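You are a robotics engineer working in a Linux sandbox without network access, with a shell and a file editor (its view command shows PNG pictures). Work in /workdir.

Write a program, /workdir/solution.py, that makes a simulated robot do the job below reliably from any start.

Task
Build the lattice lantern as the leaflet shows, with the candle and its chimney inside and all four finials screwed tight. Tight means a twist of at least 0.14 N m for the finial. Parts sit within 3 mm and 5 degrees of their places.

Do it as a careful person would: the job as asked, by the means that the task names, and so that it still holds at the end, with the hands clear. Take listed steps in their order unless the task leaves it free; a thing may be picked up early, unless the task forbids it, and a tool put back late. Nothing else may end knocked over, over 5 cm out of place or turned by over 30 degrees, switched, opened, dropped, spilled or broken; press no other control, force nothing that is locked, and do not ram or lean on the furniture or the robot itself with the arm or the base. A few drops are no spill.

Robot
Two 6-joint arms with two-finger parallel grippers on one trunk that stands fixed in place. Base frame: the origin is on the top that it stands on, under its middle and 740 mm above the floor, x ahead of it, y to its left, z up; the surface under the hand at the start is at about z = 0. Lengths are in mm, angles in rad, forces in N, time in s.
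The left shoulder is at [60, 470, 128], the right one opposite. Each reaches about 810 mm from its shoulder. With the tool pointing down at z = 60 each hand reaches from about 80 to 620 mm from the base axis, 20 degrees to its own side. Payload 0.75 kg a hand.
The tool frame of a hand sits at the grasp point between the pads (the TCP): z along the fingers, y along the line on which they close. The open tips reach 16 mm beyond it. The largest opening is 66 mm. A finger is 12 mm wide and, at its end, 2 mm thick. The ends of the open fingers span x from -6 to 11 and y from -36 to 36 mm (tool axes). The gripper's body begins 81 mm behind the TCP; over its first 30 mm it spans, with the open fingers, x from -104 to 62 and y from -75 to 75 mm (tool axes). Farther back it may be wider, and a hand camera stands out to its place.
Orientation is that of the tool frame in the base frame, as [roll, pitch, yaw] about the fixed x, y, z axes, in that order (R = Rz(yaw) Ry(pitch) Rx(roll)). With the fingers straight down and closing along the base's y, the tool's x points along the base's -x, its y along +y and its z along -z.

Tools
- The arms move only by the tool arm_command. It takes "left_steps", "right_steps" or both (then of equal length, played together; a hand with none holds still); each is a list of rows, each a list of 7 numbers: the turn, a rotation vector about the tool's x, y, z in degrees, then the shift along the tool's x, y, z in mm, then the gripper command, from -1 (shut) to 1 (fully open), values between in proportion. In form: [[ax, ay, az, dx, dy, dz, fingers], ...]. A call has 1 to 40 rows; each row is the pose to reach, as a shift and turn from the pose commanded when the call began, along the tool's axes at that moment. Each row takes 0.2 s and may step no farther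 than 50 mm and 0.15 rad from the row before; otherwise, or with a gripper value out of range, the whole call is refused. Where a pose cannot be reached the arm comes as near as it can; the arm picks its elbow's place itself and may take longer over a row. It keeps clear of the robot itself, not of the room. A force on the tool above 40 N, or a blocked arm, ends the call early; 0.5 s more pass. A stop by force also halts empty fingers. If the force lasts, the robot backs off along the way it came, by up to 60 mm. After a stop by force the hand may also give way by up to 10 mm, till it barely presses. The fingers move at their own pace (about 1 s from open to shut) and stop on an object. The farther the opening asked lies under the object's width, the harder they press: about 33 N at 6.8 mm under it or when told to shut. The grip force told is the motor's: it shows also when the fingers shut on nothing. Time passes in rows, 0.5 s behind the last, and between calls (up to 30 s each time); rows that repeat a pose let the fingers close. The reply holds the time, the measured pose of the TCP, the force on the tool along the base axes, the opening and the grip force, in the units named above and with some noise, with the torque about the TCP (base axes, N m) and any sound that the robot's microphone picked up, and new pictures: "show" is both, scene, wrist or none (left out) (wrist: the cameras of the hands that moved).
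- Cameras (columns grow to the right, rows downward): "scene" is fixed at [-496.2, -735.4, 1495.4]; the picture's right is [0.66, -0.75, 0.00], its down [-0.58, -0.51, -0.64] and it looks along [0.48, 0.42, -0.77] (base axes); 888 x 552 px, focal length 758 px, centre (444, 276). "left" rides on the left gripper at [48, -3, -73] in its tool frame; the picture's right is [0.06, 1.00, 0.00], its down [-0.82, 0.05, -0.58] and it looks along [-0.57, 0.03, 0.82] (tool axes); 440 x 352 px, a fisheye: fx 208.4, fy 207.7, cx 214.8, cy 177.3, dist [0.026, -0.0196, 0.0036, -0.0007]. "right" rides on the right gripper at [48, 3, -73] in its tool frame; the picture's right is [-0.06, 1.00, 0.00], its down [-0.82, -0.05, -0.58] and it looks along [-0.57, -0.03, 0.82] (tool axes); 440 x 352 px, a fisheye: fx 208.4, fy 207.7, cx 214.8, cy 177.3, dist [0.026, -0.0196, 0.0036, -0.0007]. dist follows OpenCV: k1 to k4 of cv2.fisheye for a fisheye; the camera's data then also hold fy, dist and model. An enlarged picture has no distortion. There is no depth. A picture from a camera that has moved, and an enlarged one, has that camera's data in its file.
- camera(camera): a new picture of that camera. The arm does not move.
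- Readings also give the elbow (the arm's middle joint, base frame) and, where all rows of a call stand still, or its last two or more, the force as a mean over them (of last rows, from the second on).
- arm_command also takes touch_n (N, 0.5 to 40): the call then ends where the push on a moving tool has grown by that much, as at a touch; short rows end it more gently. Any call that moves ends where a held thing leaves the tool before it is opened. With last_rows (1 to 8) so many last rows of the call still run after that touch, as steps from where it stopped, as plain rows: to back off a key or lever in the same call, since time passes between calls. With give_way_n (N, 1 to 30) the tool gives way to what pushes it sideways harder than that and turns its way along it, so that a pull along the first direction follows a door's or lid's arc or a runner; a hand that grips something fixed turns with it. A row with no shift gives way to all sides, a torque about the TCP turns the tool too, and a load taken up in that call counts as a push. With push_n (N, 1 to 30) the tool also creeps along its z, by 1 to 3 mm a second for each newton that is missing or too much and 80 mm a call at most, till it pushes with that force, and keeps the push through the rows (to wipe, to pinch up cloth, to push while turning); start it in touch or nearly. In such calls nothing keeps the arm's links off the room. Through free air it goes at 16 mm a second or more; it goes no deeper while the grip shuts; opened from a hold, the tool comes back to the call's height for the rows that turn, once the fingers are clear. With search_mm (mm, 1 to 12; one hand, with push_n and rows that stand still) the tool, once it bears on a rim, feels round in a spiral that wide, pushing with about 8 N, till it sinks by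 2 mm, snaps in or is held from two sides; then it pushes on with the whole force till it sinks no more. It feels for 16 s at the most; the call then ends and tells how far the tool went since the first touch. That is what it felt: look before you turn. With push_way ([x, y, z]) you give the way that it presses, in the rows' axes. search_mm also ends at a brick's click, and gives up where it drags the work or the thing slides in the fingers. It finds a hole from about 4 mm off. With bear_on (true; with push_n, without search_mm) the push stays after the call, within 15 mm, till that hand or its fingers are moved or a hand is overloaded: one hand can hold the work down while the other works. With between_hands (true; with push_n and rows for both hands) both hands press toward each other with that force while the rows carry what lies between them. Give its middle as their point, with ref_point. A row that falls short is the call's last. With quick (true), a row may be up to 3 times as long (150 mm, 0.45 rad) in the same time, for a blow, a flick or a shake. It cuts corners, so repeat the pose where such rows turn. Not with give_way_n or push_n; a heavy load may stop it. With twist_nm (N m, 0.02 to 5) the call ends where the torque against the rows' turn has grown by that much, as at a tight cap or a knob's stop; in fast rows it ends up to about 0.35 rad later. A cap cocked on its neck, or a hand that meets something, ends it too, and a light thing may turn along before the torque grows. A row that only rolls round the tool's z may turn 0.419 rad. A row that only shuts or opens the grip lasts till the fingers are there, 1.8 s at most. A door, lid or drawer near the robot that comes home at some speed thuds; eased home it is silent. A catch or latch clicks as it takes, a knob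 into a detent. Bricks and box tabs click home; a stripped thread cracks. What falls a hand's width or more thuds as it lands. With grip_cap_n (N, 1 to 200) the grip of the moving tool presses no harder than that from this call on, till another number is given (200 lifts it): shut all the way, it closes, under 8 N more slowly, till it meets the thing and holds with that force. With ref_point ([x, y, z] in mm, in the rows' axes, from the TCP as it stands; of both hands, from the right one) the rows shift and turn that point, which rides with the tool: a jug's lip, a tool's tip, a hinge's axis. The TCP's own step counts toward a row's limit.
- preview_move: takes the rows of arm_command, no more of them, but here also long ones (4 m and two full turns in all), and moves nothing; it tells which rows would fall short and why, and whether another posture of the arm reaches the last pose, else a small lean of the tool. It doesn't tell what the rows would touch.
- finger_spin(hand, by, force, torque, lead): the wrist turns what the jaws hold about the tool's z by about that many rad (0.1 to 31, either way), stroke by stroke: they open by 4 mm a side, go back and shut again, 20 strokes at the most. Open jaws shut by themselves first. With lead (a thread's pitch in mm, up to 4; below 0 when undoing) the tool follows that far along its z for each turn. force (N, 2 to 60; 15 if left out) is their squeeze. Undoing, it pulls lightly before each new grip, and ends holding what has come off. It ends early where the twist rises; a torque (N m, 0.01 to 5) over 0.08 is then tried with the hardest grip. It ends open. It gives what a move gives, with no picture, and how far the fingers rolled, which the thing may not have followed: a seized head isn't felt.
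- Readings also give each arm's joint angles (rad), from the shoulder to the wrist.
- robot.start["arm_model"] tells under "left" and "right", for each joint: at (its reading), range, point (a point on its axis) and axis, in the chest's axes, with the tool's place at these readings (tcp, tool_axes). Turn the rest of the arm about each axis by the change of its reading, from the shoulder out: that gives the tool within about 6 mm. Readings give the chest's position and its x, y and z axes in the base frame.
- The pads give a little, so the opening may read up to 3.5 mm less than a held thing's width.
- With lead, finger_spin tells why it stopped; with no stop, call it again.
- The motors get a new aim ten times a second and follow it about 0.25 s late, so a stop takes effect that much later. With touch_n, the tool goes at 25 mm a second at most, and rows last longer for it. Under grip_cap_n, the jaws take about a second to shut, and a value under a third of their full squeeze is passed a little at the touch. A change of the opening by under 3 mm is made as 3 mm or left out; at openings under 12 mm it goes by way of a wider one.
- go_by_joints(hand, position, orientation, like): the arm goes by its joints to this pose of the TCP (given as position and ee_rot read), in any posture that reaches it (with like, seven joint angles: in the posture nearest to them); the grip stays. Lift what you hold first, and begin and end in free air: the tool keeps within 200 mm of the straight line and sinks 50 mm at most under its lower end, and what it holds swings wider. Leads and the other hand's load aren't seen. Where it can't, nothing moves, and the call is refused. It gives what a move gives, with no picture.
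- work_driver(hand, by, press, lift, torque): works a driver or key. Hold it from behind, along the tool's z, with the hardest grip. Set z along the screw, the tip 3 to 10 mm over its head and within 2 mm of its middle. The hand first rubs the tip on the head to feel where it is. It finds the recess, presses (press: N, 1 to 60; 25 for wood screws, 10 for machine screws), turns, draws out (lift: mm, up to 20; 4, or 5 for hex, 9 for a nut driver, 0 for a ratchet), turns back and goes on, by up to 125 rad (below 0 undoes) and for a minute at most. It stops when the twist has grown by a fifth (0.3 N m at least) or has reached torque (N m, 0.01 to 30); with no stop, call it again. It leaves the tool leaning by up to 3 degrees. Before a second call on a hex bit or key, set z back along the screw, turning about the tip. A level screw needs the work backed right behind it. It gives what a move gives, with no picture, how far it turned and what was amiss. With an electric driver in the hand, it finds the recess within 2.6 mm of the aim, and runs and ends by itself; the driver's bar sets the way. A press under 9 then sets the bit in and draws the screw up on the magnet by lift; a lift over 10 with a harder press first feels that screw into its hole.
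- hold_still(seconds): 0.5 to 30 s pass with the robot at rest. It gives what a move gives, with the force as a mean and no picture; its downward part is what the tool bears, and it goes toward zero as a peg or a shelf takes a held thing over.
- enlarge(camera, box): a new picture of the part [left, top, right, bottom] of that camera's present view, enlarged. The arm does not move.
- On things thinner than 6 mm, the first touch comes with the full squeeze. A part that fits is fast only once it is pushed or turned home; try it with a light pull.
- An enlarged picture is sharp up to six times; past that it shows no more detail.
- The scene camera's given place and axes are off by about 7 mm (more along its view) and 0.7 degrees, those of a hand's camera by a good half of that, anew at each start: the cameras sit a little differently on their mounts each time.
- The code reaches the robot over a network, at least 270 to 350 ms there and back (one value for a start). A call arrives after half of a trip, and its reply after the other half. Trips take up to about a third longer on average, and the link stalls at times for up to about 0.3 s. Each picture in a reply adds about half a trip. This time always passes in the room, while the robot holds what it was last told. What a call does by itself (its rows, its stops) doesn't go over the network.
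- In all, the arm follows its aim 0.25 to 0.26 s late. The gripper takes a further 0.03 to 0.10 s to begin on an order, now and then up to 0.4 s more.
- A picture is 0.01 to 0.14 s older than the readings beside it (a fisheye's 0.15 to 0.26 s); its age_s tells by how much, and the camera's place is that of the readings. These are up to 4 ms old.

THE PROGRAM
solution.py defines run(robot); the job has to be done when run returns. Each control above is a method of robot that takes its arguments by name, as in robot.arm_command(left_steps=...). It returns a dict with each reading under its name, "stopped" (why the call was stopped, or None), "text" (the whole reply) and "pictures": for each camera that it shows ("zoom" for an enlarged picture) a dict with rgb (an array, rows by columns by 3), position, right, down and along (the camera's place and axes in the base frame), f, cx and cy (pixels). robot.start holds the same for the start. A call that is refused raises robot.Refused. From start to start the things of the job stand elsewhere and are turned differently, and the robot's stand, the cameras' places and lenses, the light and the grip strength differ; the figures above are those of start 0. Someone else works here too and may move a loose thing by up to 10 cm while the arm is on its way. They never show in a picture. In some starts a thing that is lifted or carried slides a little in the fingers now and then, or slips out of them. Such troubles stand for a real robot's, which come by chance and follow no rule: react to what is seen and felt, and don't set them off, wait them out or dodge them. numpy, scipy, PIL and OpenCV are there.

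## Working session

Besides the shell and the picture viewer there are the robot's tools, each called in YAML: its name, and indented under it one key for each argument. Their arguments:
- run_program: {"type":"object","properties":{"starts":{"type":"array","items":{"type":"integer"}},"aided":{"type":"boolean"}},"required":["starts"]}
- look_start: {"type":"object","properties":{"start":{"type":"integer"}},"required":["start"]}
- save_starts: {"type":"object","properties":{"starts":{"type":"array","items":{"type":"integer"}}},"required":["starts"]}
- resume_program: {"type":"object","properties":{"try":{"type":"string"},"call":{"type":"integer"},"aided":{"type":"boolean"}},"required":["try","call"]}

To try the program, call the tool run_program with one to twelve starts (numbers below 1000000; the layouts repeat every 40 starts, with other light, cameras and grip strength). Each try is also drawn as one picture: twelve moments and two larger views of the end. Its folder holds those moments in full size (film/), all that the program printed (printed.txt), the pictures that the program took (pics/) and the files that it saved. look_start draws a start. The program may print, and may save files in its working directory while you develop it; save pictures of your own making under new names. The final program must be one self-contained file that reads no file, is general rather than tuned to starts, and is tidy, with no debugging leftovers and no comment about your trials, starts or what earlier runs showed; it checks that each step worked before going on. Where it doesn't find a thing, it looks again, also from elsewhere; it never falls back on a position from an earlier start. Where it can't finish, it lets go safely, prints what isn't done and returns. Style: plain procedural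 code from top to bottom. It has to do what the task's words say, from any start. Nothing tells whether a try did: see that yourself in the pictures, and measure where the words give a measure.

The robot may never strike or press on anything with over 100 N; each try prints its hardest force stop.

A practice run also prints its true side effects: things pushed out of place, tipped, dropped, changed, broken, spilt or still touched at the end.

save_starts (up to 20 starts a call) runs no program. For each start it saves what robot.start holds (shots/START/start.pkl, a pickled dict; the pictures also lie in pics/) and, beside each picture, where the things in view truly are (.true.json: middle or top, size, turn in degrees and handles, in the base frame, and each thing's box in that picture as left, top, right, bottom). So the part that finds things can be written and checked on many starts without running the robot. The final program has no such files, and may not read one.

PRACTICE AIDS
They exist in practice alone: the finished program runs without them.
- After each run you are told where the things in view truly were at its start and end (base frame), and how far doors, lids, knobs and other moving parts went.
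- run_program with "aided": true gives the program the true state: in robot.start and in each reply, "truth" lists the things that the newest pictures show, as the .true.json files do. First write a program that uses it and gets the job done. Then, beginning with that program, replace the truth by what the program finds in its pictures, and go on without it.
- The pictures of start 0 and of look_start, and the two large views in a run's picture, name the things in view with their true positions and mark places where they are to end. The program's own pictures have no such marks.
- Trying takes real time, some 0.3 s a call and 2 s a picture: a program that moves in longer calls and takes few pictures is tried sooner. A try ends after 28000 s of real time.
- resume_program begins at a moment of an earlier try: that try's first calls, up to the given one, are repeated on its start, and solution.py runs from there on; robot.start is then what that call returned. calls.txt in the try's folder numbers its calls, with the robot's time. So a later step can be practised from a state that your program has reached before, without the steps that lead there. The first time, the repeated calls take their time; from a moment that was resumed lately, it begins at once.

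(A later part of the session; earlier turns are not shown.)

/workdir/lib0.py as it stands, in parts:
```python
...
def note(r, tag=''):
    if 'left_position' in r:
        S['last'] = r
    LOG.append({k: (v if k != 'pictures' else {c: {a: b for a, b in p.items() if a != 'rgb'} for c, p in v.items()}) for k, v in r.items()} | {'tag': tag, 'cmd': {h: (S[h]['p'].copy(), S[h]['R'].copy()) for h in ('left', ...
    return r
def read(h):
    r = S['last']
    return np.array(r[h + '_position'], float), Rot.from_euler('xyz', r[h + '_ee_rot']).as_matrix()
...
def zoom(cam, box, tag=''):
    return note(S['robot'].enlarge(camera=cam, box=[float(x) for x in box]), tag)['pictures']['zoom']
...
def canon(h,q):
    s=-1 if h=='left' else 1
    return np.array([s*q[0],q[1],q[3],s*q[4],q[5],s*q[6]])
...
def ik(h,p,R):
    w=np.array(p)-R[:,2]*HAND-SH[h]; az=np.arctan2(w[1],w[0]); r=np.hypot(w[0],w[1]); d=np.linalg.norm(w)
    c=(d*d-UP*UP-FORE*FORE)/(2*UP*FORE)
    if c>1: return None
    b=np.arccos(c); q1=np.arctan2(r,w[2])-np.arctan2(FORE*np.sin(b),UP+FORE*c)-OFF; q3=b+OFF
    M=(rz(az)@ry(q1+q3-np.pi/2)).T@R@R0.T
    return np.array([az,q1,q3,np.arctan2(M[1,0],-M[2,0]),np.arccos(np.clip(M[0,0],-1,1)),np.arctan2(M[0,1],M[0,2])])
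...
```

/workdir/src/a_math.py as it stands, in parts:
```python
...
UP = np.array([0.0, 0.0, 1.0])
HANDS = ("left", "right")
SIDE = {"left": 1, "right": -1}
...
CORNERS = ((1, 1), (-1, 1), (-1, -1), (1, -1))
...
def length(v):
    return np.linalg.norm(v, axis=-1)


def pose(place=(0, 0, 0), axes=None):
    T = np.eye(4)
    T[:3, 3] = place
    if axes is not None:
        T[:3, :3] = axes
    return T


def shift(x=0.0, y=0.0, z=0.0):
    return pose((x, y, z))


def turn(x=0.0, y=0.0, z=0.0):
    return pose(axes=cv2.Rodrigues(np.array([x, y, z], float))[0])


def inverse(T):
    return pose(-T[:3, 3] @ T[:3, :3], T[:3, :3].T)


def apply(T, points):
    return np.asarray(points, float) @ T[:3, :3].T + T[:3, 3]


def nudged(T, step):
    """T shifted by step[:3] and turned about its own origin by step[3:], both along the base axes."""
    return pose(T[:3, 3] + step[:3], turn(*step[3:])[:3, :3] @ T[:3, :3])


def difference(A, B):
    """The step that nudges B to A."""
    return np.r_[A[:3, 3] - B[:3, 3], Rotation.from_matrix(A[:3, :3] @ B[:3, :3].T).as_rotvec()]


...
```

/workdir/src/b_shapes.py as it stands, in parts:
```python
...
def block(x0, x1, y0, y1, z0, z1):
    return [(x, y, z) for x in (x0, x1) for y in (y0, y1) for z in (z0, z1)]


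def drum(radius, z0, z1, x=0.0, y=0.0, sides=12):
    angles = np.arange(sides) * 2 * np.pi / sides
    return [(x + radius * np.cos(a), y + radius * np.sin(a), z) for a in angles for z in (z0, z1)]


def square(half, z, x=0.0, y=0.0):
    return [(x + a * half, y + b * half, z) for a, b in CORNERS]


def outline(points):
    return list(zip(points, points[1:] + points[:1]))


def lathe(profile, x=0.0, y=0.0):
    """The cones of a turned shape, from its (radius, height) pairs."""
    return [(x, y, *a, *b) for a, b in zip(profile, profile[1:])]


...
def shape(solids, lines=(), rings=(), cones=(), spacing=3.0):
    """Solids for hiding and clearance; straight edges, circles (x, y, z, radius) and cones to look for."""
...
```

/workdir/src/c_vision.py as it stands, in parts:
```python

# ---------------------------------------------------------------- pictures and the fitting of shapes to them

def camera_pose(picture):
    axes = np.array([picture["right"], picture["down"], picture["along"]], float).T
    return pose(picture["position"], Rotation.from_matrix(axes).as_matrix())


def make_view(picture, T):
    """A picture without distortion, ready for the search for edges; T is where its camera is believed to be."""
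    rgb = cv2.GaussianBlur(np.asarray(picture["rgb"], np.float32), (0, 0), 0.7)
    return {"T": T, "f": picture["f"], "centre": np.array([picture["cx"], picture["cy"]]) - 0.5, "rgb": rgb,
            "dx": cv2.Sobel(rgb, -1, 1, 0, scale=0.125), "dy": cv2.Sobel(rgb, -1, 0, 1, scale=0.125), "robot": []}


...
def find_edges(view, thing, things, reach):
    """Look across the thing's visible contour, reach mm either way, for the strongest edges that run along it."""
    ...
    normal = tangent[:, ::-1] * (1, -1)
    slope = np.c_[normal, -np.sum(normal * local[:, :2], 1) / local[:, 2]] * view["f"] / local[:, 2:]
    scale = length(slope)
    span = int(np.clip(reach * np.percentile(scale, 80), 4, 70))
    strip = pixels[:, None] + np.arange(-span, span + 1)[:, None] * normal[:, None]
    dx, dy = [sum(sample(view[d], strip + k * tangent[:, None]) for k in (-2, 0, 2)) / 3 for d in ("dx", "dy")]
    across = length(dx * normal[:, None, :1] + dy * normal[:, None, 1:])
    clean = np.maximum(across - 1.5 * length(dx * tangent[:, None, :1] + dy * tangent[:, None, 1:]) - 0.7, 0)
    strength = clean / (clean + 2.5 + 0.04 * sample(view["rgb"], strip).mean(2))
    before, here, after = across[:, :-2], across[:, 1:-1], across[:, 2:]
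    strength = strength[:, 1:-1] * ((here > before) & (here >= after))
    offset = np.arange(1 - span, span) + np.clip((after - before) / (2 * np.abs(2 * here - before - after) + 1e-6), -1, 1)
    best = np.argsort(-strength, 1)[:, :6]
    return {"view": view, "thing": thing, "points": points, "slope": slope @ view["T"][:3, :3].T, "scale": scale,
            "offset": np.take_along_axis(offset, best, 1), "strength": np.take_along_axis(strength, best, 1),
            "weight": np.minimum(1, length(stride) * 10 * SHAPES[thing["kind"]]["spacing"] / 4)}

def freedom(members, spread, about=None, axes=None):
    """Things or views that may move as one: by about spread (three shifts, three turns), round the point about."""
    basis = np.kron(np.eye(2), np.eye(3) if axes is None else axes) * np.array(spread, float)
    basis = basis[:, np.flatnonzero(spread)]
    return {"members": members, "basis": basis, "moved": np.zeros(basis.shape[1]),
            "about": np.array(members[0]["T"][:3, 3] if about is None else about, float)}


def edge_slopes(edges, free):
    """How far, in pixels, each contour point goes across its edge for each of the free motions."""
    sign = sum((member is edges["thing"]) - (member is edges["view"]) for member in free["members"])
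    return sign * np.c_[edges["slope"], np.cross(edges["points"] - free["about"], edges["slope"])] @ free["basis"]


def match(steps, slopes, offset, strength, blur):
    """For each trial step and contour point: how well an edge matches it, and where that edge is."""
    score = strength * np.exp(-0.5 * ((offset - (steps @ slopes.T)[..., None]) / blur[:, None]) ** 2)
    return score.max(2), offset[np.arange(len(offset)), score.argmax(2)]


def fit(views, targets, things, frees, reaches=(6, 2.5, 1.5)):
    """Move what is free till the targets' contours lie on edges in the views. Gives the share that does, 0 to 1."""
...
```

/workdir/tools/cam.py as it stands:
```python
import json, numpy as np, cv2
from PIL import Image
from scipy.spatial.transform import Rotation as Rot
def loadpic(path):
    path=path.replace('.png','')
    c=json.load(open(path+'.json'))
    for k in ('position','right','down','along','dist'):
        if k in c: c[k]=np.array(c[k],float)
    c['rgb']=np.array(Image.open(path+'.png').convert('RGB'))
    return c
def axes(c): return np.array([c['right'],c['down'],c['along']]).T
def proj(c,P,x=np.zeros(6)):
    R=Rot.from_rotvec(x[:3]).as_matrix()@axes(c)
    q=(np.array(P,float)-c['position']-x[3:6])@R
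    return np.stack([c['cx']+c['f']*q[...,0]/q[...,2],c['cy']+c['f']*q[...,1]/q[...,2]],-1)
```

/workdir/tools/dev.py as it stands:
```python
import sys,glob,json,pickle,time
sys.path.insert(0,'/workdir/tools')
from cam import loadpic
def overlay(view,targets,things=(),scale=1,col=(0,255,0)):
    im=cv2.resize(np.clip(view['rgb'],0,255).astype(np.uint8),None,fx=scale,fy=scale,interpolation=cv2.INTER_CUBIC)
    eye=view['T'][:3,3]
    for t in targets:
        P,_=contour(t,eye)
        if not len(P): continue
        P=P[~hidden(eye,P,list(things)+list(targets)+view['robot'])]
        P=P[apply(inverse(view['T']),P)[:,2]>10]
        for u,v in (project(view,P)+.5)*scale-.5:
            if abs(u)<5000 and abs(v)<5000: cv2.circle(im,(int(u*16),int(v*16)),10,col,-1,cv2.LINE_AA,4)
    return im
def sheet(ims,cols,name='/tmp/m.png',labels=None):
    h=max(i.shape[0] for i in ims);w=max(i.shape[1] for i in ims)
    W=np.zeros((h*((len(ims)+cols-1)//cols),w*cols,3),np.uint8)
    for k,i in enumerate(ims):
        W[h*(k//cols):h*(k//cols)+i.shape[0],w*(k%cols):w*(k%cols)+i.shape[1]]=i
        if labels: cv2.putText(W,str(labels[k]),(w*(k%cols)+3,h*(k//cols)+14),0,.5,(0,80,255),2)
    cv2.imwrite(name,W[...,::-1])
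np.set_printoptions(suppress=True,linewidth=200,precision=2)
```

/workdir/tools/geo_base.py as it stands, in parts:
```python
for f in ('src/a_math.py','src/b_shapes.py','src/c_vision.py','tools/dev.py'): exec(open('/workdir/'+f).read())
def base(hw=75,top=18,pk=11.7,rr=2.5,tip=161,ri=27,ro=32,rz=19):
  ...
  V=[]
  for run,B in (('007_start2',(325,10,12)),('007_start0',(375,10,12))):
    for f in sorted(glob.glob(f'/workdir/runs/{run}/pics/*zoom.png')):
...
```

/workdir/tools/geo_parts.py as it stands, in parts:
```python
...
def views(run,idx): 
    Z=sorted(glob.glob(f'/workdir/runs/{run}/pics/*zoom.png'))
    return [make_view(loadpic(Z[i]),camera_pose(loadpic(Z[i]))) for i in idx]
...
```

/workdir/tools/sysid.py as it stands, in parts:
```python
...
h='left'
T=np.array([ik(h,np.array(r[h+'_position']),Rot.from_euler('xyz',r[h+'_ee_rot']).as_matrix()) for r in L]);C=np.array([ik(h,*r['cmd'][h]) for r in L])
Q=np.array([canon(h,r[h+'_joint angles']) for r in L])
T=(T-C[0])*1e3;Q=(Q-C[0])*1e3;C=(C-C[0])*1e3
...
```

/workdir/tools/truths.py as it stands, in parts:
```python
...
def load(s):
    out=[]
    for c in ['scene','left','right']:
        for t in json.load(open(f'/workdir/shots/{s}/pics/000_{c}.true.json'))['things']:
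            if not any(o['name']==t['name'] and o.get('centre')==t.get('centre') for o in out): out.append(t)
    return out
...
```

View /tmp/m.png

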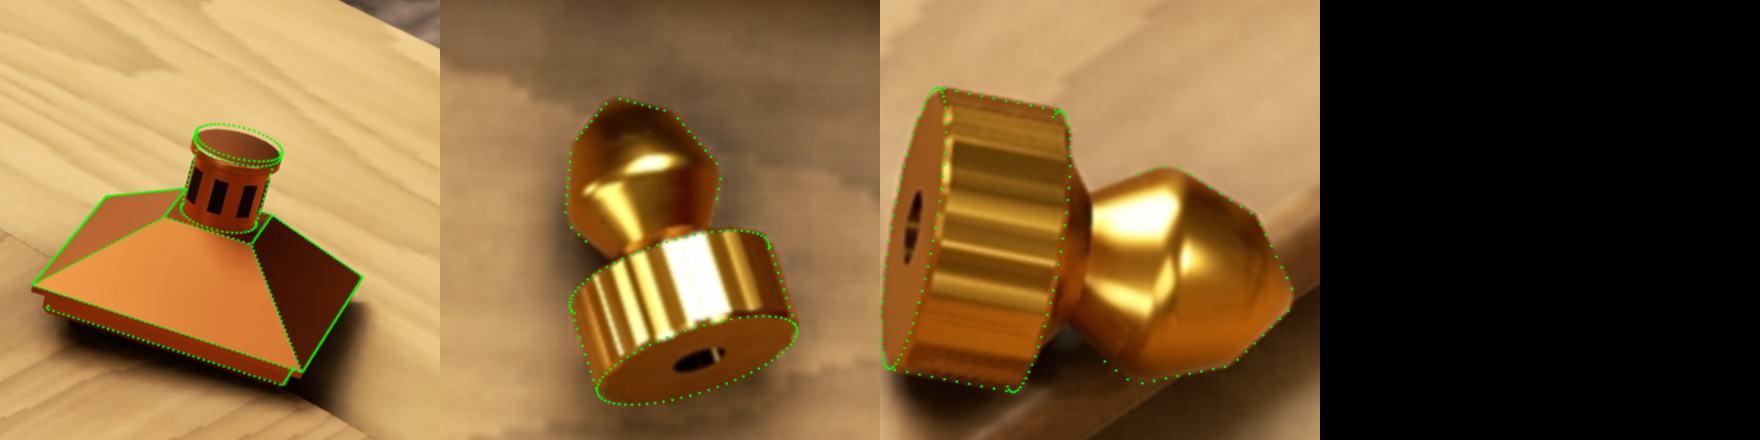

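```bash
cd /workdir; export OMP_NUM_THREADS=1; cat >> src/b_shapes.py <<'EOF'
RODS = [(52.0 * a, 52.0 * b) for a, b in CORNERS]
ROD_TIP = 158.0
FINIAL_TOP = [(4.5, 12.5), (8.5, 19), (5.8, 26), (0.5, 30)]
SHAPES = {
    "base": shape([block(-75, 75, -75, 75, 0, 18)] + [drum(2.6, 14, ROD_TIP, x, y, 6) for x, y in RODS],
                  outline(square(74.7, 18)) + [e for x, y in RODS for e in outline(square(11.4, 18, x, y))],
                  [(0, 0, 22, 30.35), (0, 0, 22, 34.7)] + [(x, y, ROD_TIP, 1.6) for x, y in RODS],
                  [c for x, y in RODS for c in lathe([(2.35, 20), (2.35, ROD_TIP - 2)], x, y)]),
    "cup": shape([drum(30, 0, 10, sides=16)], [],
                 [(0, 0, 18, 29.5), (0, 0, 18, 26.75), (0, 0, 12, 19), (0, 0, 12, 16.5), (0, 0, 0, 29.7)],
                 lathe([(29.7, 0), (29.7, 18)]), 2),
    "candle": shape([drum(16, 0, 60)], [], [(0, 0, 0, 15.8), (0, 0, 60, 15.8)], lathe([(15.9, 0), (15.9, 60)]), 2),
    "chimney": shape([drum(26, 0, 105, sides=16)], [], [(0, 0, 105, 26), (0, 0, 105, 24), (0, 0, 0, 26)],
                     lathe([(26, 0), (26, 105)]), 2),
    "post": shape([block(a * 3.4, a * 11, b * 3.4, b * 11, 0, 125) for a, b in CORNERS] + [block(-6, 6, -6, 6, 0, 125)],
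                  [e for a, b in CORNERS for z in (0, 125) for e in outline(square(3.65, z, a * 7.1, b * 7.1))]
                  + outline(square(2.95, 125))
                  + [((a * x, b * y, 0), (a * x, b * y, 125)) for a, b in CORNERS
                     for x, y in ((10.75, 10.75), (10.75, 3.45), (3.45, 10.75))], spacing=2.5),
    "panel": shape([block(-45.3, 45.3, -2.5, 2.5, 0, 118)],
                   [e for y in (-2.5, 2.5) for w, z in ((45, 0), (37, 8))
                    for e in outline([(-w, y, z), (w, y, z), (w, y, 118 - z), (-w, y, 118 - z)])]),
    "frame": shape([block(-67, 67, a * 37, a * 67, 0, 12) for a in (-1, 1)]
                   + [block(a * 37, a * 67, -67, 67, 0, 12) for a in (-1, 1)],
                   [e for half in (66.6, 37) for z in (0, 12) for e in outline(square(half, z))],
                   [(x, y, 12, 3.45) for x, y in RODS]),
    "hood": shape([square(40, 6) + square(40, 8) + square(13, 29), drum(11, 29, 48), drum(12.5, 48, 51),
                   block(-35.5, 35.5, -35.5, 35.5, 0, 6)],
                  [e for half, z in ((40, 7.8), (35.3, 0), (13, 28.8)) for e in outline(square(half, z))]
                  + list(zip(square(40, 7.8), square(13, 28.8))),
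                  [(0, 0, 50.5, 12.5), (0, 0, 48, 12.5), (0, 0, 29, 11)], lathe([(11, 29), (11, 48)]), 2),
    "finial": shape([drum(11, 0, 10), [p for r, z in FINIAL_TOP for p in drum(r, z, z, sides=8)]], [],
                    [(0, 0, 0, 10.8), (0, 0, 9.8, 10.8), (0, 0, 0, 2.5)],
                    lathe([(10.8, 0), (10.8, 9.8)]) + lathe(FINIAL_TOP), 1),
}


EOF
cat > tools/kin1.py <<'EOF'
for f in ('src/a_math.py','src/b_shapes.py','src/c_vision.py','tools/dev.py'): exec(open('/workdir/'+f).read())
sys.path.insert(0,'/workdir'); import lib0
D=[]
for run,B in (('007_start2',(325,10,12)),('007_start0',(375,10,12))):
    L=[l for l in pickle.load(open(f'/workdir/runs/{run}/log.pkl','rb'))]
    files=sorted(glob.glob(f'/workdir/runs/{run}/pics/*zoom.png')); k=0; last=None
    for l in L:
        if 'left_position' in l: last=l
        if 'zoom' in l.get('pictures',{}):
            c=loadpic(files[k]); k+=1
            if k==1: print(l.keys(), l['pictures']['zoom']); continue
            c.update(l['pictures']['zoom'])
            h=min(HANDS,key=lambda h: length(np.array(last[h+'_position'])-c['position']))
            v=make_view(c,camera_pose(c)); b={'kind':'base','T':pose(B)}
            fr=freedom([v],[6,6,6,.035,.035,.035]); s=fit([v],[b],[],[fr],(30,8,3,1.5)); s=fit([v],[b],[],[fr],(7,3,1.5))
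            s=fit([v],[b],[],[freedom([v],[10,10,10,.05,.05,.05])],(1.5,1.5))
            T=pose(last[h+'_position'],Rotation.from_euler('xyz',last[h+'_ee_rot']).as_matrix())
            e=find_edges(v,b,[b],1.5); f=freedom([v],[1]*6); sl=edge_slopes(e,f); sc,goal=match(np.zeros((1,6)),sl,e['offset'],e['strength'],np.hypot(.7,.25*e['scale']))
            H=(sl.T*(sc[0]*e['weight']))@sl
            D.append(dict(run=run,h=h,tcp=T,q=lib0.ik(h,T[:3,3],T[:3,:3]),qr=lib0.canon(h,last[h+'_joint angles']),given=camera_pose(c),T=v['T'],s=s,H=H,f=c['f'],B=B,file=files[k-1]))
pickle.dump(D,open('/tmp/kin.pkl','wb'))
for d in D: print(d['h'][0],d['q'],round(d['s'],2),int(d['f']),difference(d['T'],d['given'])*[1,1,1,57.3,57.3,57.3], (inverse(d['tcp'])@d['given'])[:3,3])
EOF
python3 tools/kin1.py
```

```text
dict_keys(['stopped', 'text', '4.00 times; it has an f, cx and cy of its own', 'truth', 'pictures', 'tag', 'cmd']) {'position': array([-265.1, -773.7, 1047. ]), 'right': array([ 0.81, -0.59,  0.  ]), 'down': array([-0.41, -0.56, -0.72]), 'along': array([ 0.43,  0.58, -0.69]), 'f': 3033.2, 'cx': 415.2, 'cy': 224.4, 'age_s': 0.141}
dict_keys(['stopped', 'text', '4.00 times; it has an f, cx and cy of its own', 'truth', 'pictures', 'tag', 'cmd']) {'position': array([-496.2, -735.4, 1495.4]), 'right': array([ 0.66, -0.75,  0.  ]), 'down': array([-0.58, -0.51, -0.64]), 'along': array([ 0.48,  0.42, -0.77]), 'f': 3033.2, 'cx': 420.4, 'cy': 253.2, 'age_s': 0.088}
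l [-1.24  0.32  1.09  0.34  1.26  1.54] 0.6 297 [ 2.89  6.11  0.68  1.09  0.61 -1.14] [ 47.2   -1.95 -73.59]
l [-1.05  0.24  1.13  0.02  1.31  1.29] 0.64 272 [ 3.67  6.54  1.29  0.65  0.61 -1.43] [ 47.17  -2.15 -73.44]
l [-1.39  0.24  1.3   0.45  0.95 -1.78] 0.55 157 [ 2.31  9.47  0.64  1.31  0.46 -0.83] [ 47.44  -1.94 -73.28]
l [-1.18 -0.11  1.49  0.11  1.68 -0.95] 0.46 428 [ 2.86  6.    3.98  0.84  1.52 -1.63] [ 47.39  -2.17 -73.52]
l [-1.4  -0.45  2.03  0.39  1.07 -1.06] 0.7 462 [ 2.08  8.45  1.42  1.53  0.68 -0.85] [ 47.47  -2.21 -73.09]
l [-0.65 -0.32  1.77 -0.13  1.29 -0.36] 0.64 212 [ 0.78  5.5   1.63  0.45  1.01 -1.66] [ 47.65  -1.94 -73.49]
l [-1.34 -0.02  1.58  0.25  1.31  1.72] 0.74 323 [ 3.33  4.74  1.69  1.01  0.81 -1.3 ] [ 47.23  -2.04 -73.37]
l [-0.74 -0.12  1.63 -0.15  1.3   2.71] 0.66 325 [ 1.73  3.79  0.77 -0.08  0.77 -1.75] [ 47.44  -2.11 -73.4 ]
l [-0.64 -0.79  2.11 -0.28  1.28 -0.13] 0.65 540 [ 1.21  6.6   1.55  0.56  0.6  -1.8 ] [ 47.29  -2.01 -73.46]
l [-1.05 -0.37  2.21 -0.04  0.37 -1.07] 0.73 279 [ 1.52  8.79 -0.3   1.22  0.39 -0.9 ] [ 47.72  -2.29 -73.32]
l [-1.27 -0.12  1.7   0.12  1.34 -2.36] 0.72 203 [ 2.25  5.91  2.47  0.78  1.27 -1.5 ] [ 47.33  -1.97 -73.34]
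l [-1.11 -0.2   1.7   0.01  1.26  0.39] 0.74 438 [ 3.36  6.66  2.36  0.8   0.72 -1.45] [ 47.42  -1.83 -73.36]
l [-0.68  0.46  0.73 -0.28  1.72  1.12] 0.67 356 [ 4.24  5.5   1.42  0.    0.54 -2.04] [ 47.34  -1.96 -73.53]
l [-1.27 -0.2   1.78  0.14  1.13 -2.72] 0.74 316 [ 1.95  6.67  0.68  0.82  0.82 -1.4 ] [ 47.55  -1.85 -73.36]
l [-1.28 -0.12  1.63  0.11  1.29  0.61] 0.74 306 [ 3.78  6.62  2.27  0.94  0.6  -1.39] [ 47.12  -2.27 -73.39]
l [-1.22 -0.06  1.56  0.06  1.42 -2.31] 0.72 200 [ 2.3   5.63  2.47  0.64  1.23 -1.6 ] [ 47.44  -1.76 -73.48]
l [-0.95  0.39  0.86 -0.15  1.63  0.74] 0.69 376 [ 4.82  6.31  2.82  0.32  0.74 -1.89] [ 47.32  -1.86 -73.23]
l [-0.97  0.22  1.23  0.12  1.45 -0.34] 0.66 190 [ 2.16  6.09  3.01  0.74  1.31 -1.49] [ 47.2   -2.11 -73.51]
l [-1.1   0.11  1.34 -0.15  1.51  0.24] 0.62 311 [ 4.88  6.35  3.57  0.4   0.85 -1.79] [ 47.66  -1.9  -73.42]
l [-1.11 -0.55  2.06  0.17  1.4  -1.31] 0.62 194 [ 1.68  5.31  2.75  0.91  1.56 -1.46] [ 47.4   -2.01 -73.29]
l [-0.6  -0.22  1.7  -0.32  1.17  2.18] 0.67 486 [ 1.35  4.38  0.44  0.1   0.24 -1.64] [ 47.34  -2.02 -73.4 ]
l [-0.41 -0.03  1.4  -0.26  1.54  0.59] 0.51 430 [ 1.39  4.15  2.44  0.11  0.55 -1.94] [ 47.53  -1.96 -72.98]
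r [ 1.28 -0.24  1.78 -0.09  1.04  0.17] 0.71 353 [  7.6    2.28 -11.52  -2.52  -1.84   2.22] [ 48.08   3.04 -74.21]
r [ 0.83 -0.42  2.05  0.25  0.87 -2.32] 0.68 424 [  3.78   6.71 -10.83  -2.38  -1.25   2.46] [ 48.01   2.92 -74.35]
r [ 0.78 -0.31  1.62  0.04  1.81  0.81] 0.52 190 [ 2.5  -0.8  -9.97 -1.94  0.12  2.56] [ 48.22   2.86 -74.41]
r [ 0.95 -0.49  1.99  0.11  1.33 -1.82] 0.65 215 [  4.46   5.1  -10.16  -2.15  -0.77   2.63] [ 48.     3.2  -74.38]
r [ 1.1   0.31  1.08  0.05  1.29 -1.63] 0.64 267 [  4.73   5.04 -12.33  -2.19  -1.29   2.42] [ 48.05   2.83 -74.23]
r [ 0.95  0.06  1.39 -0.16  1.23 -0.36] 0.65 353 [  7.13   0.96 -10.22  -2.68  -0.76   2.25] [ 47.98   2.93 -74.36]
r [ 0.97  0.43  0.8  -0.17  1.63 -0.08] 0.63 206 [  6.86  -0.33 -10.85  -2.44  -0.26   2.21] [ 48.     3.01 -74.93]
r [ 1.09  0.4   1.12 -0.27  1.14  2.26] 0.64 179 [  3.62   1.   -16.13  -2.97  -1.     2.1 ] [ 48.08   2.88 -74.41]
r [ 1.16 -0.36  1.89 -0.08  1.08  1.79] 0.72 336 [  3.77   1.29 -15.95  -2.56  -1.58   2.28] [ 48.05   2.66 -74.19]
r [ 1.15 -0.36  2.09  0.04  0.66  2.53] 0.74 318 [  1.9    4.3  -15.51  -2.52  -1.99   2.26] [ 48.22   2.85 -74.24]
r [ 1.1   0.4   0.85 -0.02  1.79  0.35] 0.67 365 [  4.66  -0.58 -12.16  -2.06  -0.59   2.47] [ 48.3    3.1  -74.19]
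r [ 0.52 -0.41  2.07  0.6   1.13 -2.65] 0.62 345 [ 1.84  7.29 -9.89 -1.57 -0.96  2.71] [ 48.05   2.86 -74.41]
r [ 1.25  0.18  1.09 -0.08  1.61  1.4 ] 0.71 477 [  3.2    0.09 -15.1   -2.38  -1.15   2.36] [ 47.88   3.21 -74.49]
r [ 1.19 -0.28  1.88  0.08  0.99  0.59] 0.7 465 [  5.9    1.03 -13.85  -2.24  -1.8    2.47] [ 48.25   2.99 -74.43]
r [ 0.54 -0.35  1.77  0.36  1.51  0.22] 0.58 462 [  3.29   1.26 -12.07  -1.6   -0.49   2.7 ] [ 47.82   3.21 -74.53]
r [ 0.96 -0.28  1.67  0.09  1.64  1.19] 0.54 191 [  2.66  -0.98 -12.81  -1.88  -0.4    2.68] [ 48.04   2.71 -74.46]
r [0.81 0.12 1.58 0.91 1.19 2.68] 0.57 184 [ -2.94   6.38 -10.64  -0.62  -1.71   2.55] [ 48.31   2.56 -74.38]
r [ 1.27 -0.06  1.6  -0.33  1.   -0.15] 0.73 357 [  7.53   2.34 -10.55  -2.87  -1.91   1.87] [ 48.03   2.94 -74.02]
r [ 1.54 -0.43  2.01 -0.75  1.08 -2.74] 0.74 382 [  5.38   4.95 -13.35  -3.06  -2.27   1.25] [ 47.83   2.96 -74.32]
r [ 1.25 -0.29  1.84 -0.22  1.32 -1.82] 0.7 218 [  5.08   4.3  -11.05  -2.62  -1.01   2.33] [ 48.     2.74 -74.29]
r [ 0.52 -0.29  1.98  0.8   1.17 -2.37] 0.63 336 [ 1.95  7.36 -9.32 -1.1  -1.36  2.62] [ 47.96   2.98 -74.32]
r [1.08 0.02 1.38 0.07 1.56 0.14] 0.71 455 [  5.22   0.24 -12.23  -1.93  -0.78   2.6 ] [ 48.03   3.03 -74.44]
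l [-1.24  0.31  1.08  0.34  1.27  1.54] 0.72 294 [-9.89 -5.48  4.38 -2.54 -1.5   1.32] [ 47.43  -1.87 -73.41]
l [-1.05  0.23  1.15  0.01  1.31  1.3 ] 0.72 281 [-6.83 -4.05  4.1  -1.68 -1.53  2.26] [ 47.64  -2.12 -73.25]
l [-1.13 -0.38  1.78  0.1   1.6   1.02] 0.58 367 [-4.09 -5.13  3.03 -1.71 -1.95  2.18] [ 47.25  -2.05 -73.54]
l [-1.4  -0.44  2.02  0.39  1.08 -1.06] 0.76 556 [-9.66 -2.77  1.2  -2.9  -0.44  0.7 ] [ 47.54  -1.94 -73.56]
l [-0.66 -0.33  1.76 -0.13  1.3  -0.37] 0.7 358 [-4.86 -1.2   0.57 -0.88 -1.57  2.37] [ 47.53  -2.11 -73.19]
l [-0.89  0.16  1.36 -0.    1.43 -1.88] 0.73 174 [-7.58 -4.38  1.3  -1.44 -2.12  2.19] [ 47.57  -1.88 -73.43]
l [-0.74 -0.12  1.62 -0.15  1.31  2.71] 0.66 195 [-4.89 -3.14  4.91 -0.92 -1.99  2.49] [ 47.36  -2.01 -73.46]
l [-0.63 -0.78  2.1  -0.28  1.29 -0.12] 0.62 613 [-3.63  0.34  1.91 -0.95 -0.91  2.59] [ 47.3   -2.18 -73.39]
l [-1.05 -0.38  2.19 -0.05  0.39 -1.06] 0.71 354 [-10.18   0.48   0.7   -2.46  -0.35   0.61] [ 47.57  -2.01 -73.53]
l [-0.9   0.44  0.88  0.01  1.81 -1.73] 0.71 181 [-7.24 -6.21 -0.35 -1.18 -2.5   2.6 ] [ 47.39  -1.97 -73.36]
l [-1.26 -0.1   1.69  0.11  1.34 -2.36] 0.7 207 [-9.35 -5.16  2.52 -2.42 -1.52  1.74] [ 47.48  -1.89 -73.5 ]
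l [-0.59  0.14  1.42 -0.33  1.29 -1.27] 0.72 267 [-6.32 -1.86 -0.79 -0.48 -1.51  2.66] [ 47.36  -1.93 -73.42]
l [-1.1  -0.2   1.7   0.    1.25  0.39] 0.69 420 [-5.26 -2.69  1.31 -1.81 -1.34  2.03] [ 47.24  -1.79 -73.34]
l [-0.68  0.44  0.75 -0.29  1.71  1.12] 0.65 377 [-3.64 -2.7   1.19 -0.41 -1.49  3.1 ] [ 47.57  -1.79 -73.12]
l [-1.22  0.31  1.21  0.52  1.31 -0.58] 0.74 273 [-9.93 -4.29  0.87 -2.67 -1.57  0.55] [ 47.42  -2.31 -73.15]
l [-1.27 -0.2   1.77  0.15  1.14 -2.72] 0.69 207 [-10.95  -3.69   3.77  -2.65  -1.13   1.45] [ 47.57  -2.02 -73.42]
l [-1.28 -0.12  1.62  0.11  1.3   0.62] 0.74 208 [-5.89 -3.85  2.35 -2.11 -1.16  1.86] [ 47.62  -2.   -73.02]
l [-1.22 -0.07  1.56  0.06  1.42 -2.31] 0.68 208 [-8.81 -4.76  2.45 -2.27 -1.57  2.01] [ 47.71  -2.19 -73.27]
l [-0.95  0.4   0.84 -0.16  1.65  0.74] 0.74 355 [-4.89 -3.77  1.15 -1.03 -1.57  2.89] [ 47.34  -1.63 -73.01]
l [-0.97  0.22  1.23  0.12  1.46 -0.34] 0.74 270 [-6.75 -3.76  0.02 -1.67 -1.97  1.95] [ 47.58  -1.89 -73.38]
l [-1.1   0.11  1.34 -0.16  1.52  0.25] 0.65 297 [-5.18 -3.54 -0.65 -1.2  -1.62  2.63] [ 47.7   -1.88 -73.56]
l [-1.11 -0.55  2.06  0.16  1.4  -1.31] 0.57 182 [-6.95 -4.27  2.64 -2.06 -1.54  1.74] [ 47.55  -2.16 -73.6 ]
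r [ 1.25 -0.07  1.6  -0.31  1.03  0.71] 0.78 359 [ 2.78 -1.17 -5.99 -0.46 -1.77  1.49] [ 47.79   2.75 -74.47]
r [ 1.28 -0.21  1.77 -0.1   1.03  0.18] 0.74 372 [ 5.46  1.61 -5.17 -0.37 -1.94  1.37] [ 48.44   3.06 -74.48]
r [ 0.84 -0.43  2.06  0.24  0.87 -2.31] 0.76 381 [-1.75 10.22  0.44 -0.79 -2.58  0.77] [ 48.11   2.7  -74.47]
r [ 0.79 -0.71  2.31  0.02  0.67 -1.41] 0.74 547 [ 3.48  7.12  5.02 -1.49 -2.32  0.78] [ 47.92   2.92 -74.01]
r [ 0.94  0.02  1.41 -0.16  1.22 -0.37] 0.72 409 [ 5.41  1.81 -2.54 -1.03 -1.92  1.05] [ 47.65   2.99 -74.14]
r [ 0.23 -0.12  1.7   0.65  1.31  0.47] 0.73 381 [ -3.68  -1.26 -12.09  -1.48  -1.29   0.89] [ 47.81   2.76 -74.32]
r [ 0.94  0.46  0.71 -0.1   1.52 -1.45] 0.62 368 [ 2.27  9.25 -0.46 -0.84 -2.19  0.61] [ 47.84   2.91 -74.33]
r [ 0.97  0.46  0.8  -0.18  1.62 -0.08] 0.74 273 [ 4.15  0.07 -4.32 -0.85 -1.64  0.95] [ 48.19   2.74 -74.44]
r [ 1.09  0.39  1.13 -0.27  1.14  2.26] 0.68 261 [-9.68  1.51 -9.73 -0.08 -2.03  1.76] [ 47.94   2.89 -74.36]
r [ 1.16 -0.37  1.91 -0.09  1.07  1.8 ] 0.75 388 [-5.52 -0.94 -9.79  0.02 -1.88  1.52] [ 48.24   2.73 -74.93]
r [ 1.16 -0.37  2.09  0.04  0.67  2.54] 0.72 347 [-10.38   3.53  -7.75   0.28  -2.3    1.51] [ 48.11   2.84 -74.58]
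r [ 1.1   0.4   0.85 -0.03  1.79  0.36] 0.7 414 [ 2.28 -0.88 -6.76 -0.45 -1.47  0.9 ] [ 48.15   2.77 -74.28]
r [ 0.52 -0.42  2.07  0.59  1.14 -2.65] 0.74 330 [-0.17  9.48 -0.23 -1.34 -2.25  0.51] [ 47.79   3.03 -74.41]
r [ 1.25  0.17  1.1  -0.07  1.6   1.4 ] 0.77 524 [-3.97 -2.23 -9.14  0.06 -1.6   1.1 ] [ 47.9    2.85 -74.27]
r [ 0.54 -0.35  1.76  0.36  1.51  0.22] 0.7 536 [ 1.99 -2.64 -9.   -1.19 -1.43  0.9 ] [ 47.97   2.9  -74.16]
r [ 1.27 -0.09  1.61 -0.33  1.   -0.15] 0.78 359 [ 4.5   3.99 -1.23 -0.6  -2.13  1.26] [ 48.01   2.79 -74.23]
r [ 1.01 -0.39  1.87 -0.21  1.02  1.66] 0.76 359 [-4.25 -0.86 -9.99 -0.42 -1.9   1.52] [ 48.     2.82 -74.33]
r [ 1.54 -0.44  2.01 -0.74  1.08 -2.74] 0.78 426 [-10.62   7.21  -6.5    0.25  -2.21   1.92] [ 48.19   2.58 -74.1 ]
r [ 1.22  0.26  1.16 -0.48  1.28  1.65] 0.74 284 [-4.56 -1.69 -8.67 -0.38 -1.68  1.63] [ 47.9    2.82 -74.41]
r [ 0.72 -0.11  1.68  0.27  1.32 -2.63] 0.72 202 [-3.05 10.31 -2.29 -0.72 -2.36  0.88] [ 47.98   2.81 -74.53]
r [ 0.27 -0.02  1.45  0.55  1.39 -2.07] 0.71 580 [ 4.3   7.52 -1.68 -1.78 -1.87  0.37] [ 47.81   2.92 -74.59]
r [ 1.11  0.23  1.11 -0.3   1.49  2.5 ] 0.74 389 [-9.43  3.76 -8.3  -0.12 -1.96  1.37] [ 48.11   2.96 -73.95]
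```

```bash
cd /workdir; export OMP_NUM_THREADS=1; cat > tools/kin2.py <<'EOF'
for f in ('src/a_math.py','src/b_shapes.py','src/c_vision.py','tools/dev.py'): exec(open('/workdir/'+f).read())
D=pickle.load(open('/tmp/kin.pkl','rb'))
def chain(h,q):
    A=shift(60,470*SIDE[h],128)@turn(z=q[0]); B=A@turn(y=q[1]); C=B@shift(59.55,0,300)@turn(y=q[2]-np.pi/2)
    E=C@shift(200)@turn(x=q[3]); F=E@shift(100)@turn(y=q[4]); G=F@shift(70)@turn(x=q[5])
    return [A,B,C,E,F,G,G@shift(129.8)@turn(y=np.pi/2)]
AX=(2,1,1,0,1,0)
def torques(h,q):
    F=chain(h,q); M=[(1,.8,(12,0,210)),(2,.32,(100,0,0)),(3,.41,(50,0,0)),(4,.12,(40,0,0)),(5,.67,(30,0,8))]
    return np.array([sum(m*9.81e-3*np.cross(apply(F[i],c)-F[j][:3,3],-UP)@F[j][:3,AX[j]] for i,m,c in M if i>=j) for j in range(6)])
def model(d,x,mount):
    t=torques(d['h'],d['q'])
    q=d['q']+x[:6]+x[18:24]*t/np.array([1,4,4,1,1,.1])+x[24:30]*np.tanh(t/.03)+x[30:36]*(d['q']-[-SIDE[d['h']],0,1.5,0,1.3,0])+x[36:42]*np.sin(d['q'])+x[42:48]*np.cos(d['q'])
    S=shift(60,470*SIDE[d['h']],128)
    return nudged(S,x[12:18])@inverse(S)@chain(d['h'],q)[-1]@nudged(mount,x[6:12])
base=np.r_[[.03]*6,[3]*3,[.01]*3]
variants={'off+mount':np.r_[base,[0]*36],'+shoulder':np.r_[base,[2]*3,[.005]*3,[0]*30],'+flex':np.r_[base,[0]*6,[.02]*6,[0]*24],'+flex+lash':np.r_[base,[0]*6,[.02]*6,[.005]*6,[0]*18],
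 '+flex+lash+sh':np.r_[base,[2]*3,[.005]*3,[.02]*6,[.005]*6,[0]*18],'+gain':np.r_[base,[0]*6,[.02]*6,[.005]*6,[.01]*6,[0]*12],'+sin':np.r_[base,[0]*6,[.02]*6,[.005]*6,[0]*6,[.01]*12]}
if __name__=='__main__':
 for run in ('007_start2','007_start0'):
  for h in HANDS:
    E=[d for d in D if d['run']==run and d['h']==h]
    m0=inverse(E[0]['tcp'])@E[0]['given']; mount=nudged(m0,np.mean([difference(inverse(d['tcp'])@d['given'],m0) for d in E],0))
    for d in E:
        C=np.linalg.inv(d['H'])*4+np.diag([.15]*3+[.0007]*3)**2; d['W']=np.linalg.cholesky(np.linalg.inv(C)).T
    print(run,h,np.median([np.sqrt(np.diag(np.linalg.inv(d['H'])*4)) for d in E],0)*[1,1,1,1e3,1e3,1e3])
    for name,sg in variants.items():
        k=np.flatnonzero(sg)
        def X(z): x=np.zeros(48); x[k]=z*sg[k]; return x
        r=least_squares(lambda z: np.r_[np.concatenate([d['W']@difference(d['T'],model(d,X(z),mount)) for d in E]),z],np.zeros(len(k)),max_nfev=4)
        x=X(r.x); R=np.array([difference(d['T'],model(d,x,mount)) for d in E])*[1,1,1,1e3,1e3,1e3]
        print('  %-14s'%name,round(2*r.cost),R.std(0))
        if name in('+flex+lash',): print('     off',x[:6]*1e3,'mnt',x[6:9],x[9:12]*1e3,'\n     flex',x[18:24]*1e3,'lash',x[24:30]*1e3)
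EOF
time python3 tools/kin2.py
```

```text
007_start2 left [0.7  0.73 0.8  2.52 2.32 1.92]
  off+mount      433 [0.9  0.96 0.8  2.48 2.32 1.54]
  +shoulder      62 [0.34 0.4  0.39 1.13 1.51 0.89]
  +flex          372 [1.07 1.01 0.83 2.89 1.83 1.92]
  +flex+lash     371 [1.07 1.02 0.84 2.87 1.85 1.94]
     off [ 13.    -5.36  19.81 -15.87  11.38  32.99] mnt [ 0.22  0.78 -2.73] [-0.21  1.84  3.25] 
     flex [  0.     0.33 -15.16  10.37  16.5   10.84] lash [-0.   -0.15  0.55 -0.27  0.03 -1.59]
  +flex+lash+sh  59 [0.34 0.41 0.39 1.32 1.51 0.98]
  +gain          348 [1.02 0.88 0.82 2.52 2.13 1.95]
  +sin           331 [1.03 0.91 0.79 2.55 2.17 2.01]
007_start2 right [0.59 0.6  0.73 2.25 1.91 1.65]
  off+mount      460 [0.49 0.85 1.19 1.85 1.43 0.97]
  +shoulder      64 [0.28 0.42 0.54 1.23 0.89 0.87]
  +flex          349 [0.46 0.82 0.91 2.2  1.33 0.94]
  +flex+lash     340 [0.45 0.81 0.91 2.19 1.34 0.87]
     off [ -1.92  15.16 -25.95 -16.3    9.81 -44.78] mnt [-0.17 -0.36  7.82] [ 1.13 -1.3  -4.79] 
     flex [-0.   -1.67 26.54 -4.47 -1.11 24.83] lash [-0.    0.42 -0.72  0.43  4.02 -8.75]
  +flex+lash+sh  59 [0.26 0.39 0.49 1.14 0.88 0.78]
  +gain          279 [0.4  0.65 0.9  1.95 1.34 1.24]
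  +sin           256 [0.41 0.62 0.88 1.83 1.26 1.24]
007_start0 left [0.65 0.67 0.87 2.31 2.33 1.8 ]
  off+mount      1163 [0.87 1.56 1.19 3.11 2.93 1.62]
  +shoulder      85 [0.28 0.39 0.58 1.03 1.55 0.76]
  +flex          824 [0.77 1.8  1.16 3.04 3.48 1.45]
  +flex+lash     791 [0.78 1.79 1.16 3.05 3.61 1.51]
     off [-20.71 -17.25  42.97  23.49 -46.04 -46.71] mnt [ 1.28  1.58 -3.69] [-1.65  1.54 -6.05] 
     flex [ -0.     5.26 -24.71   7.34  10.24   6.22] lash [-0.   -0.48  1.19  1.53 -2.78 -4.21]
  +flex+lash+sh  76 [0.34 0.38 0.66 1.06 1.74 0.85]
  +gain          663 [0.85 1.5  1.26 3.08 3.76 1.9 ]
  +sin           644 [0.83 1.55 1.25 3.11 3.57 2.23]
007_start0 right [0.61 0.62 0.74 2.09 1.74 1.54]
  off+mount      362 [0.44 0.58 0.79 1.58 1.37 1.57]
  +shoulder      58 [0.19 0.41 0.41 1.43 0.84 1.03]
  +flex          289 [0.5  0.77 0.76 1.89 1.51 1.49]
  +flex+lash     288 [0.5  0.77 0.76 1.85 1.53 1.5 ]
     off [ 15.15  -5.08   0.5  -27.4  -19.34 -13.19] mnt [ 0.33 -6.12  3.97] [0.33 6.44 1.81] 
     flex [0.   3.2  7.98 5.46 4.34 7.04] lash [-0.   -0.14  0.01  0.03 -0.52 -2.73]
  +flex+lash+sh  55 [0.2  0.41 0.4  1.41 0.87 0.99]
  +gain          266 [0.54 0.63 0.76 1.81 1.55 1.76]
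  +sin           262 [0.57 0.65 0.79 1.87 1.62 1.81]
real	0m41.059s
user	0m41.005s
sys	0m0.048s
```

```bash
cd /workdir; export OMP_NUM_THREADS=1; cat > tools/kin3.py <<'EOF'
__name__='x'
exec(open('/workdir/tools/kin2.py').read())
for d in D: d['t']=torques(d['h'],d['q'])
def torques(h,q,c={id(d['q']):d['t'] for d in D}): return c[id(q)]
for run in ('007_start2','007_start0'):
  for h in HANDS:
    E=[d for d in D if d['run']==run and d['h']==h]
    m0=inverse(E[0]['tcp'])@E[0]['given']; mount=nudged(m0,np.mean([difference(inverse(d['tcp'])@d['given'],m0) for d in E],0))
    for d in E:
        C=np.linalg.inv(d['H'])*1+np.diag([.12]*3+[.0005]*3)**2; d['W']=np.linalg.cholesky(np.linalg.inv(C)).T
    print(run,h)
    for name,sg in {'sh':np.r_[0,base[1:],[8]*3,[.03]*3,[0]*30],'shflex':np.r_[0,base[1:],[8]*3,[.03]*3,[.02]*5,.002,[.003]*6,[0]*18],'rot only':np.r_[0,base[1:],[0]*3,[.03]*3,[0]*30],'pos only':np.r_[0,base[1:],[8]*3,0,0,.03,[0]*30]}.items():
        k=np.flatnonzero(sg)
        def X(z): x=np.zeros(48); x[k]=z*sg[k]; return x
        r=least_squares(lambda z: np.r_[np.concatenate([d['W']@difference(d['T'],model(d,X(z),mount)) for d in E]),z],np.zeros(len(k)),max_nfev=5)
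        x=X(r.x); R=np.array([difference(d['T'],model(d,x,mount)) for d in E])*[1,1,1,1e3,1e3,1e3]
        print('  %-14s'%name,round(2*r.cost),R.std(0))
        if name[:2]=='sh': print('     off',x[:6]*1e3,'mnt',x[6:9],x[9:12]*1e3,'sh',x[12:15],x[15:18]*1e3)
        if name=='shflex': print('     flex',x[18:24]*1e3,'lash',x[24:30]*1e3)
EOF
time python3 tools/kin3.py
```

```text
007_start2 left
  sh             127 [0.34 0.37 0.4  1.11 1.49 0.89]
     off [  0.    -7.21   2.11 -13.68  18.18  28.26] mnt [ 0.21 -0.06 -6.2 ] [-2.39  2.86  3.17] sh [ 4.32  1.14 -3.8 ] [0.38 6.43 3.21]
  shflex         117 [0.32 0.34 0.4  1.17 1.56 0.87]
     off [  0.    -8.98   5.8  -13.62  18.42  28.17] mnt [ 0.24 -0.09 -7.13] [-2.47  3.02  3.17] sh [ 4.52  0.82 -4.55] [1.52 7.13 3.14]
     flex [ 0.    0.29 -3.22 -5.77 -2.97  0.42] lash [-0.   -0.09  0.06  0.5   0.07  0.2 ]
  rot only       630 [0.75 0.8  0.39 1.54 1.82 1.63]
  pos only       330 [0.45 0.42 0.7  1.67 1.55 1.04]
007_start2 right
  sh             135 [0.27 0.42 0.54 1.22 0.89 0.84]
     off [  0.     9.35   5.79 -11.79  15.85 -40.72] mnt [-0.26 -0.54  6.31] [ 0.28 -0.54 -4.24] sh [ 4.58  1.35 -3.08] [  0.47 -10.71   2.19]
  shflex         122 [0.26 0.38 0.48 1.12 0.89 0.78]
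     off [  0.     6.4    0.71 -11.89  13.95 -40.68] mnt [-0.19 -0.55  5.56] [ 0.27 -0.5  -4.23] sh [ 4.69  1.54 -3.62] [-2.03 -9.29  2.22]
     flex [-0.    0.29  5.27 -3.47 -4.34 -0.04] lash [-0.    0.06  0.01 -0.02  2.82 -0.19]
  rot only       831 [0.57 0.87 0.94 1.91 1.23 1.05]
  pos only       678 [0.43 0.46 0.94 1.5  1.51 1.07]
007_start0 left
  sh             146 [0.27 0.39 0.57 1.03 1.53 0.74]
     off [  0.     2.31   0.13  23.98 -42.78 -39.54] mnt [ 0.94  2.86 -5.53] [ 1.42  3.01 -5.92] sh [-8.53 -0.67 -3.06] [ 1.32 -0.06 -7.1 ]
  shflex         129 [0.33 0.36 0.63 0.99 1.69 0.8 ]
     off [  0.    -0.31  -0.79  24.14 -42.03 -39.49] mnt [ 0.9   2.82 -5.9 ] [ 1.39  3.18 -5.89] sh [-8.25 -1.21 -3.61] [ 0.79 -0.21 -7.07]
     flex [-0.    1.    2.75 -1.82 -2.76  0.33] lash [ 0.   -0.   -0.01  0.45 -0.07  0.35]
  rot only       2903 [0.77 1.58 1.39 2.4  2.43 1.64]
  pos only       151 [0.27 0.4  0.6  1.05 1.51 0.75]
007_start0 right
  sh             142 [0.19 0.41 0.42 1.43 0.8  1.02]
     off [  0.     2.1    0.52 -25.48 -16.59 -16.37] mnt [ 0.09 -6.51  2.08] [-0.7   7.38  1.66] sh [-2.63  0.91 -2.96] [-2.52 -2.55  9.15]
  shflex         135 [0.19 0.41 0.41 1.43 0.83 1.01]
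     off [  0.     1.44  -5.58 -25.42 -15.2  -16.39] mnt [ 0.1  -6.51  1.57] [-0.72  7.52  1.66] sh [-2.58  0.99 -3.3 ] [-3.5  -1.89  9.06]
     flex [-0.    0.02  6.01 -1.12 -4.89  1.18] lash [-0.    0.01 -0.06 -0.18 -0.15 -0.35]
  rot only       539 [0.43 0.68 0.58 1.52 1.13 1.49]
  pos only       236 [0.26 0.51 0.58 1.56 0.89 1.03]
real	0m6.095s
user	0m6.056s
sys	0m0.032s
```

```bash
cd /workdir; cat tools/sysid.py; ls runs/008_start2 runs/006_start1 runs/005_start1; sed -n '/^def run/,$p' runs/008_start2/solution.py 2>/dev/null | head -60
```

```text
import pickle,sys,cv2
exec(open('/workdir/lib0.py').read())
L=[r for r in pickle.load(open(sys.argv[1]+'/log.pkl','rb')) if r['tag'].startswith('j')]
h='left'
T=np.array([ik(h,np.array(r[h+'_position']),Rot.from_euler('xyz',r[h+'_ee_rot']).as_matrix()) for r in L]);C=np.array([ik(h,*r['cmd'][h]) for r in L])
Q=np.array([canon(h,r[h+'_joint angles']) for r in L])
T=(T-C[0])*1e3;Q=(Q-C[0])*1e3;C=(C-C[0])*1e3
im=np.full((1200,1700,3),255,np.uint8); dx=1700/len(L)
for j in range(6):
    y0=100+200*j
    for v in range(-40,41,10): cv2.line(im,(0,y0-int(v*2.4)),(1700,y0-int(v*2.4)),(225,225,225) if v else (150,150,150))
    for A,col in ((C,(255,0,0)),(Q,(0,190,0)),(T,(0,0,255))):
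        cv2.polylines(im,[np.int32(np.c_[np.arange(len(L))*dx,y0-A[:,j]*2.4])],False,col,1,cv2.LINE_AA)
cv2.imwrite('/tmp/m.png',im)
runs/005_start1:
calls.txt
film
film.png
log.pkl
pics
printed.txt
solution.py

runs/006_start1:
calls.txt
film
film.png
log.pkl
pics
printed.txt
solution.py

runs/008_start2:
calls.txt
film
film.png
log.pkl
pics
printed.txt
solution.py
def run(robot):
    init(robot)
    jmove('right',ik('right',[300,-480,260],down(0,10)))
    h='left'
    t=ik(h,[320,30,260],down(-55,30))
    jmove(h,t)
    for j in range(6):
        for d in [3]*10+[-3]*20+[3]*10+([25,0,-25,0,-25,0,25,0] if j<3 else []):
            t[j]+=d*1e-3
            play(h,[fk(h,t)],tag=f'j{j}')
    save()
```

```bash
cd /workdir; python3 tools/sysid.py runs/008_start2
```

```text
(no output)
```

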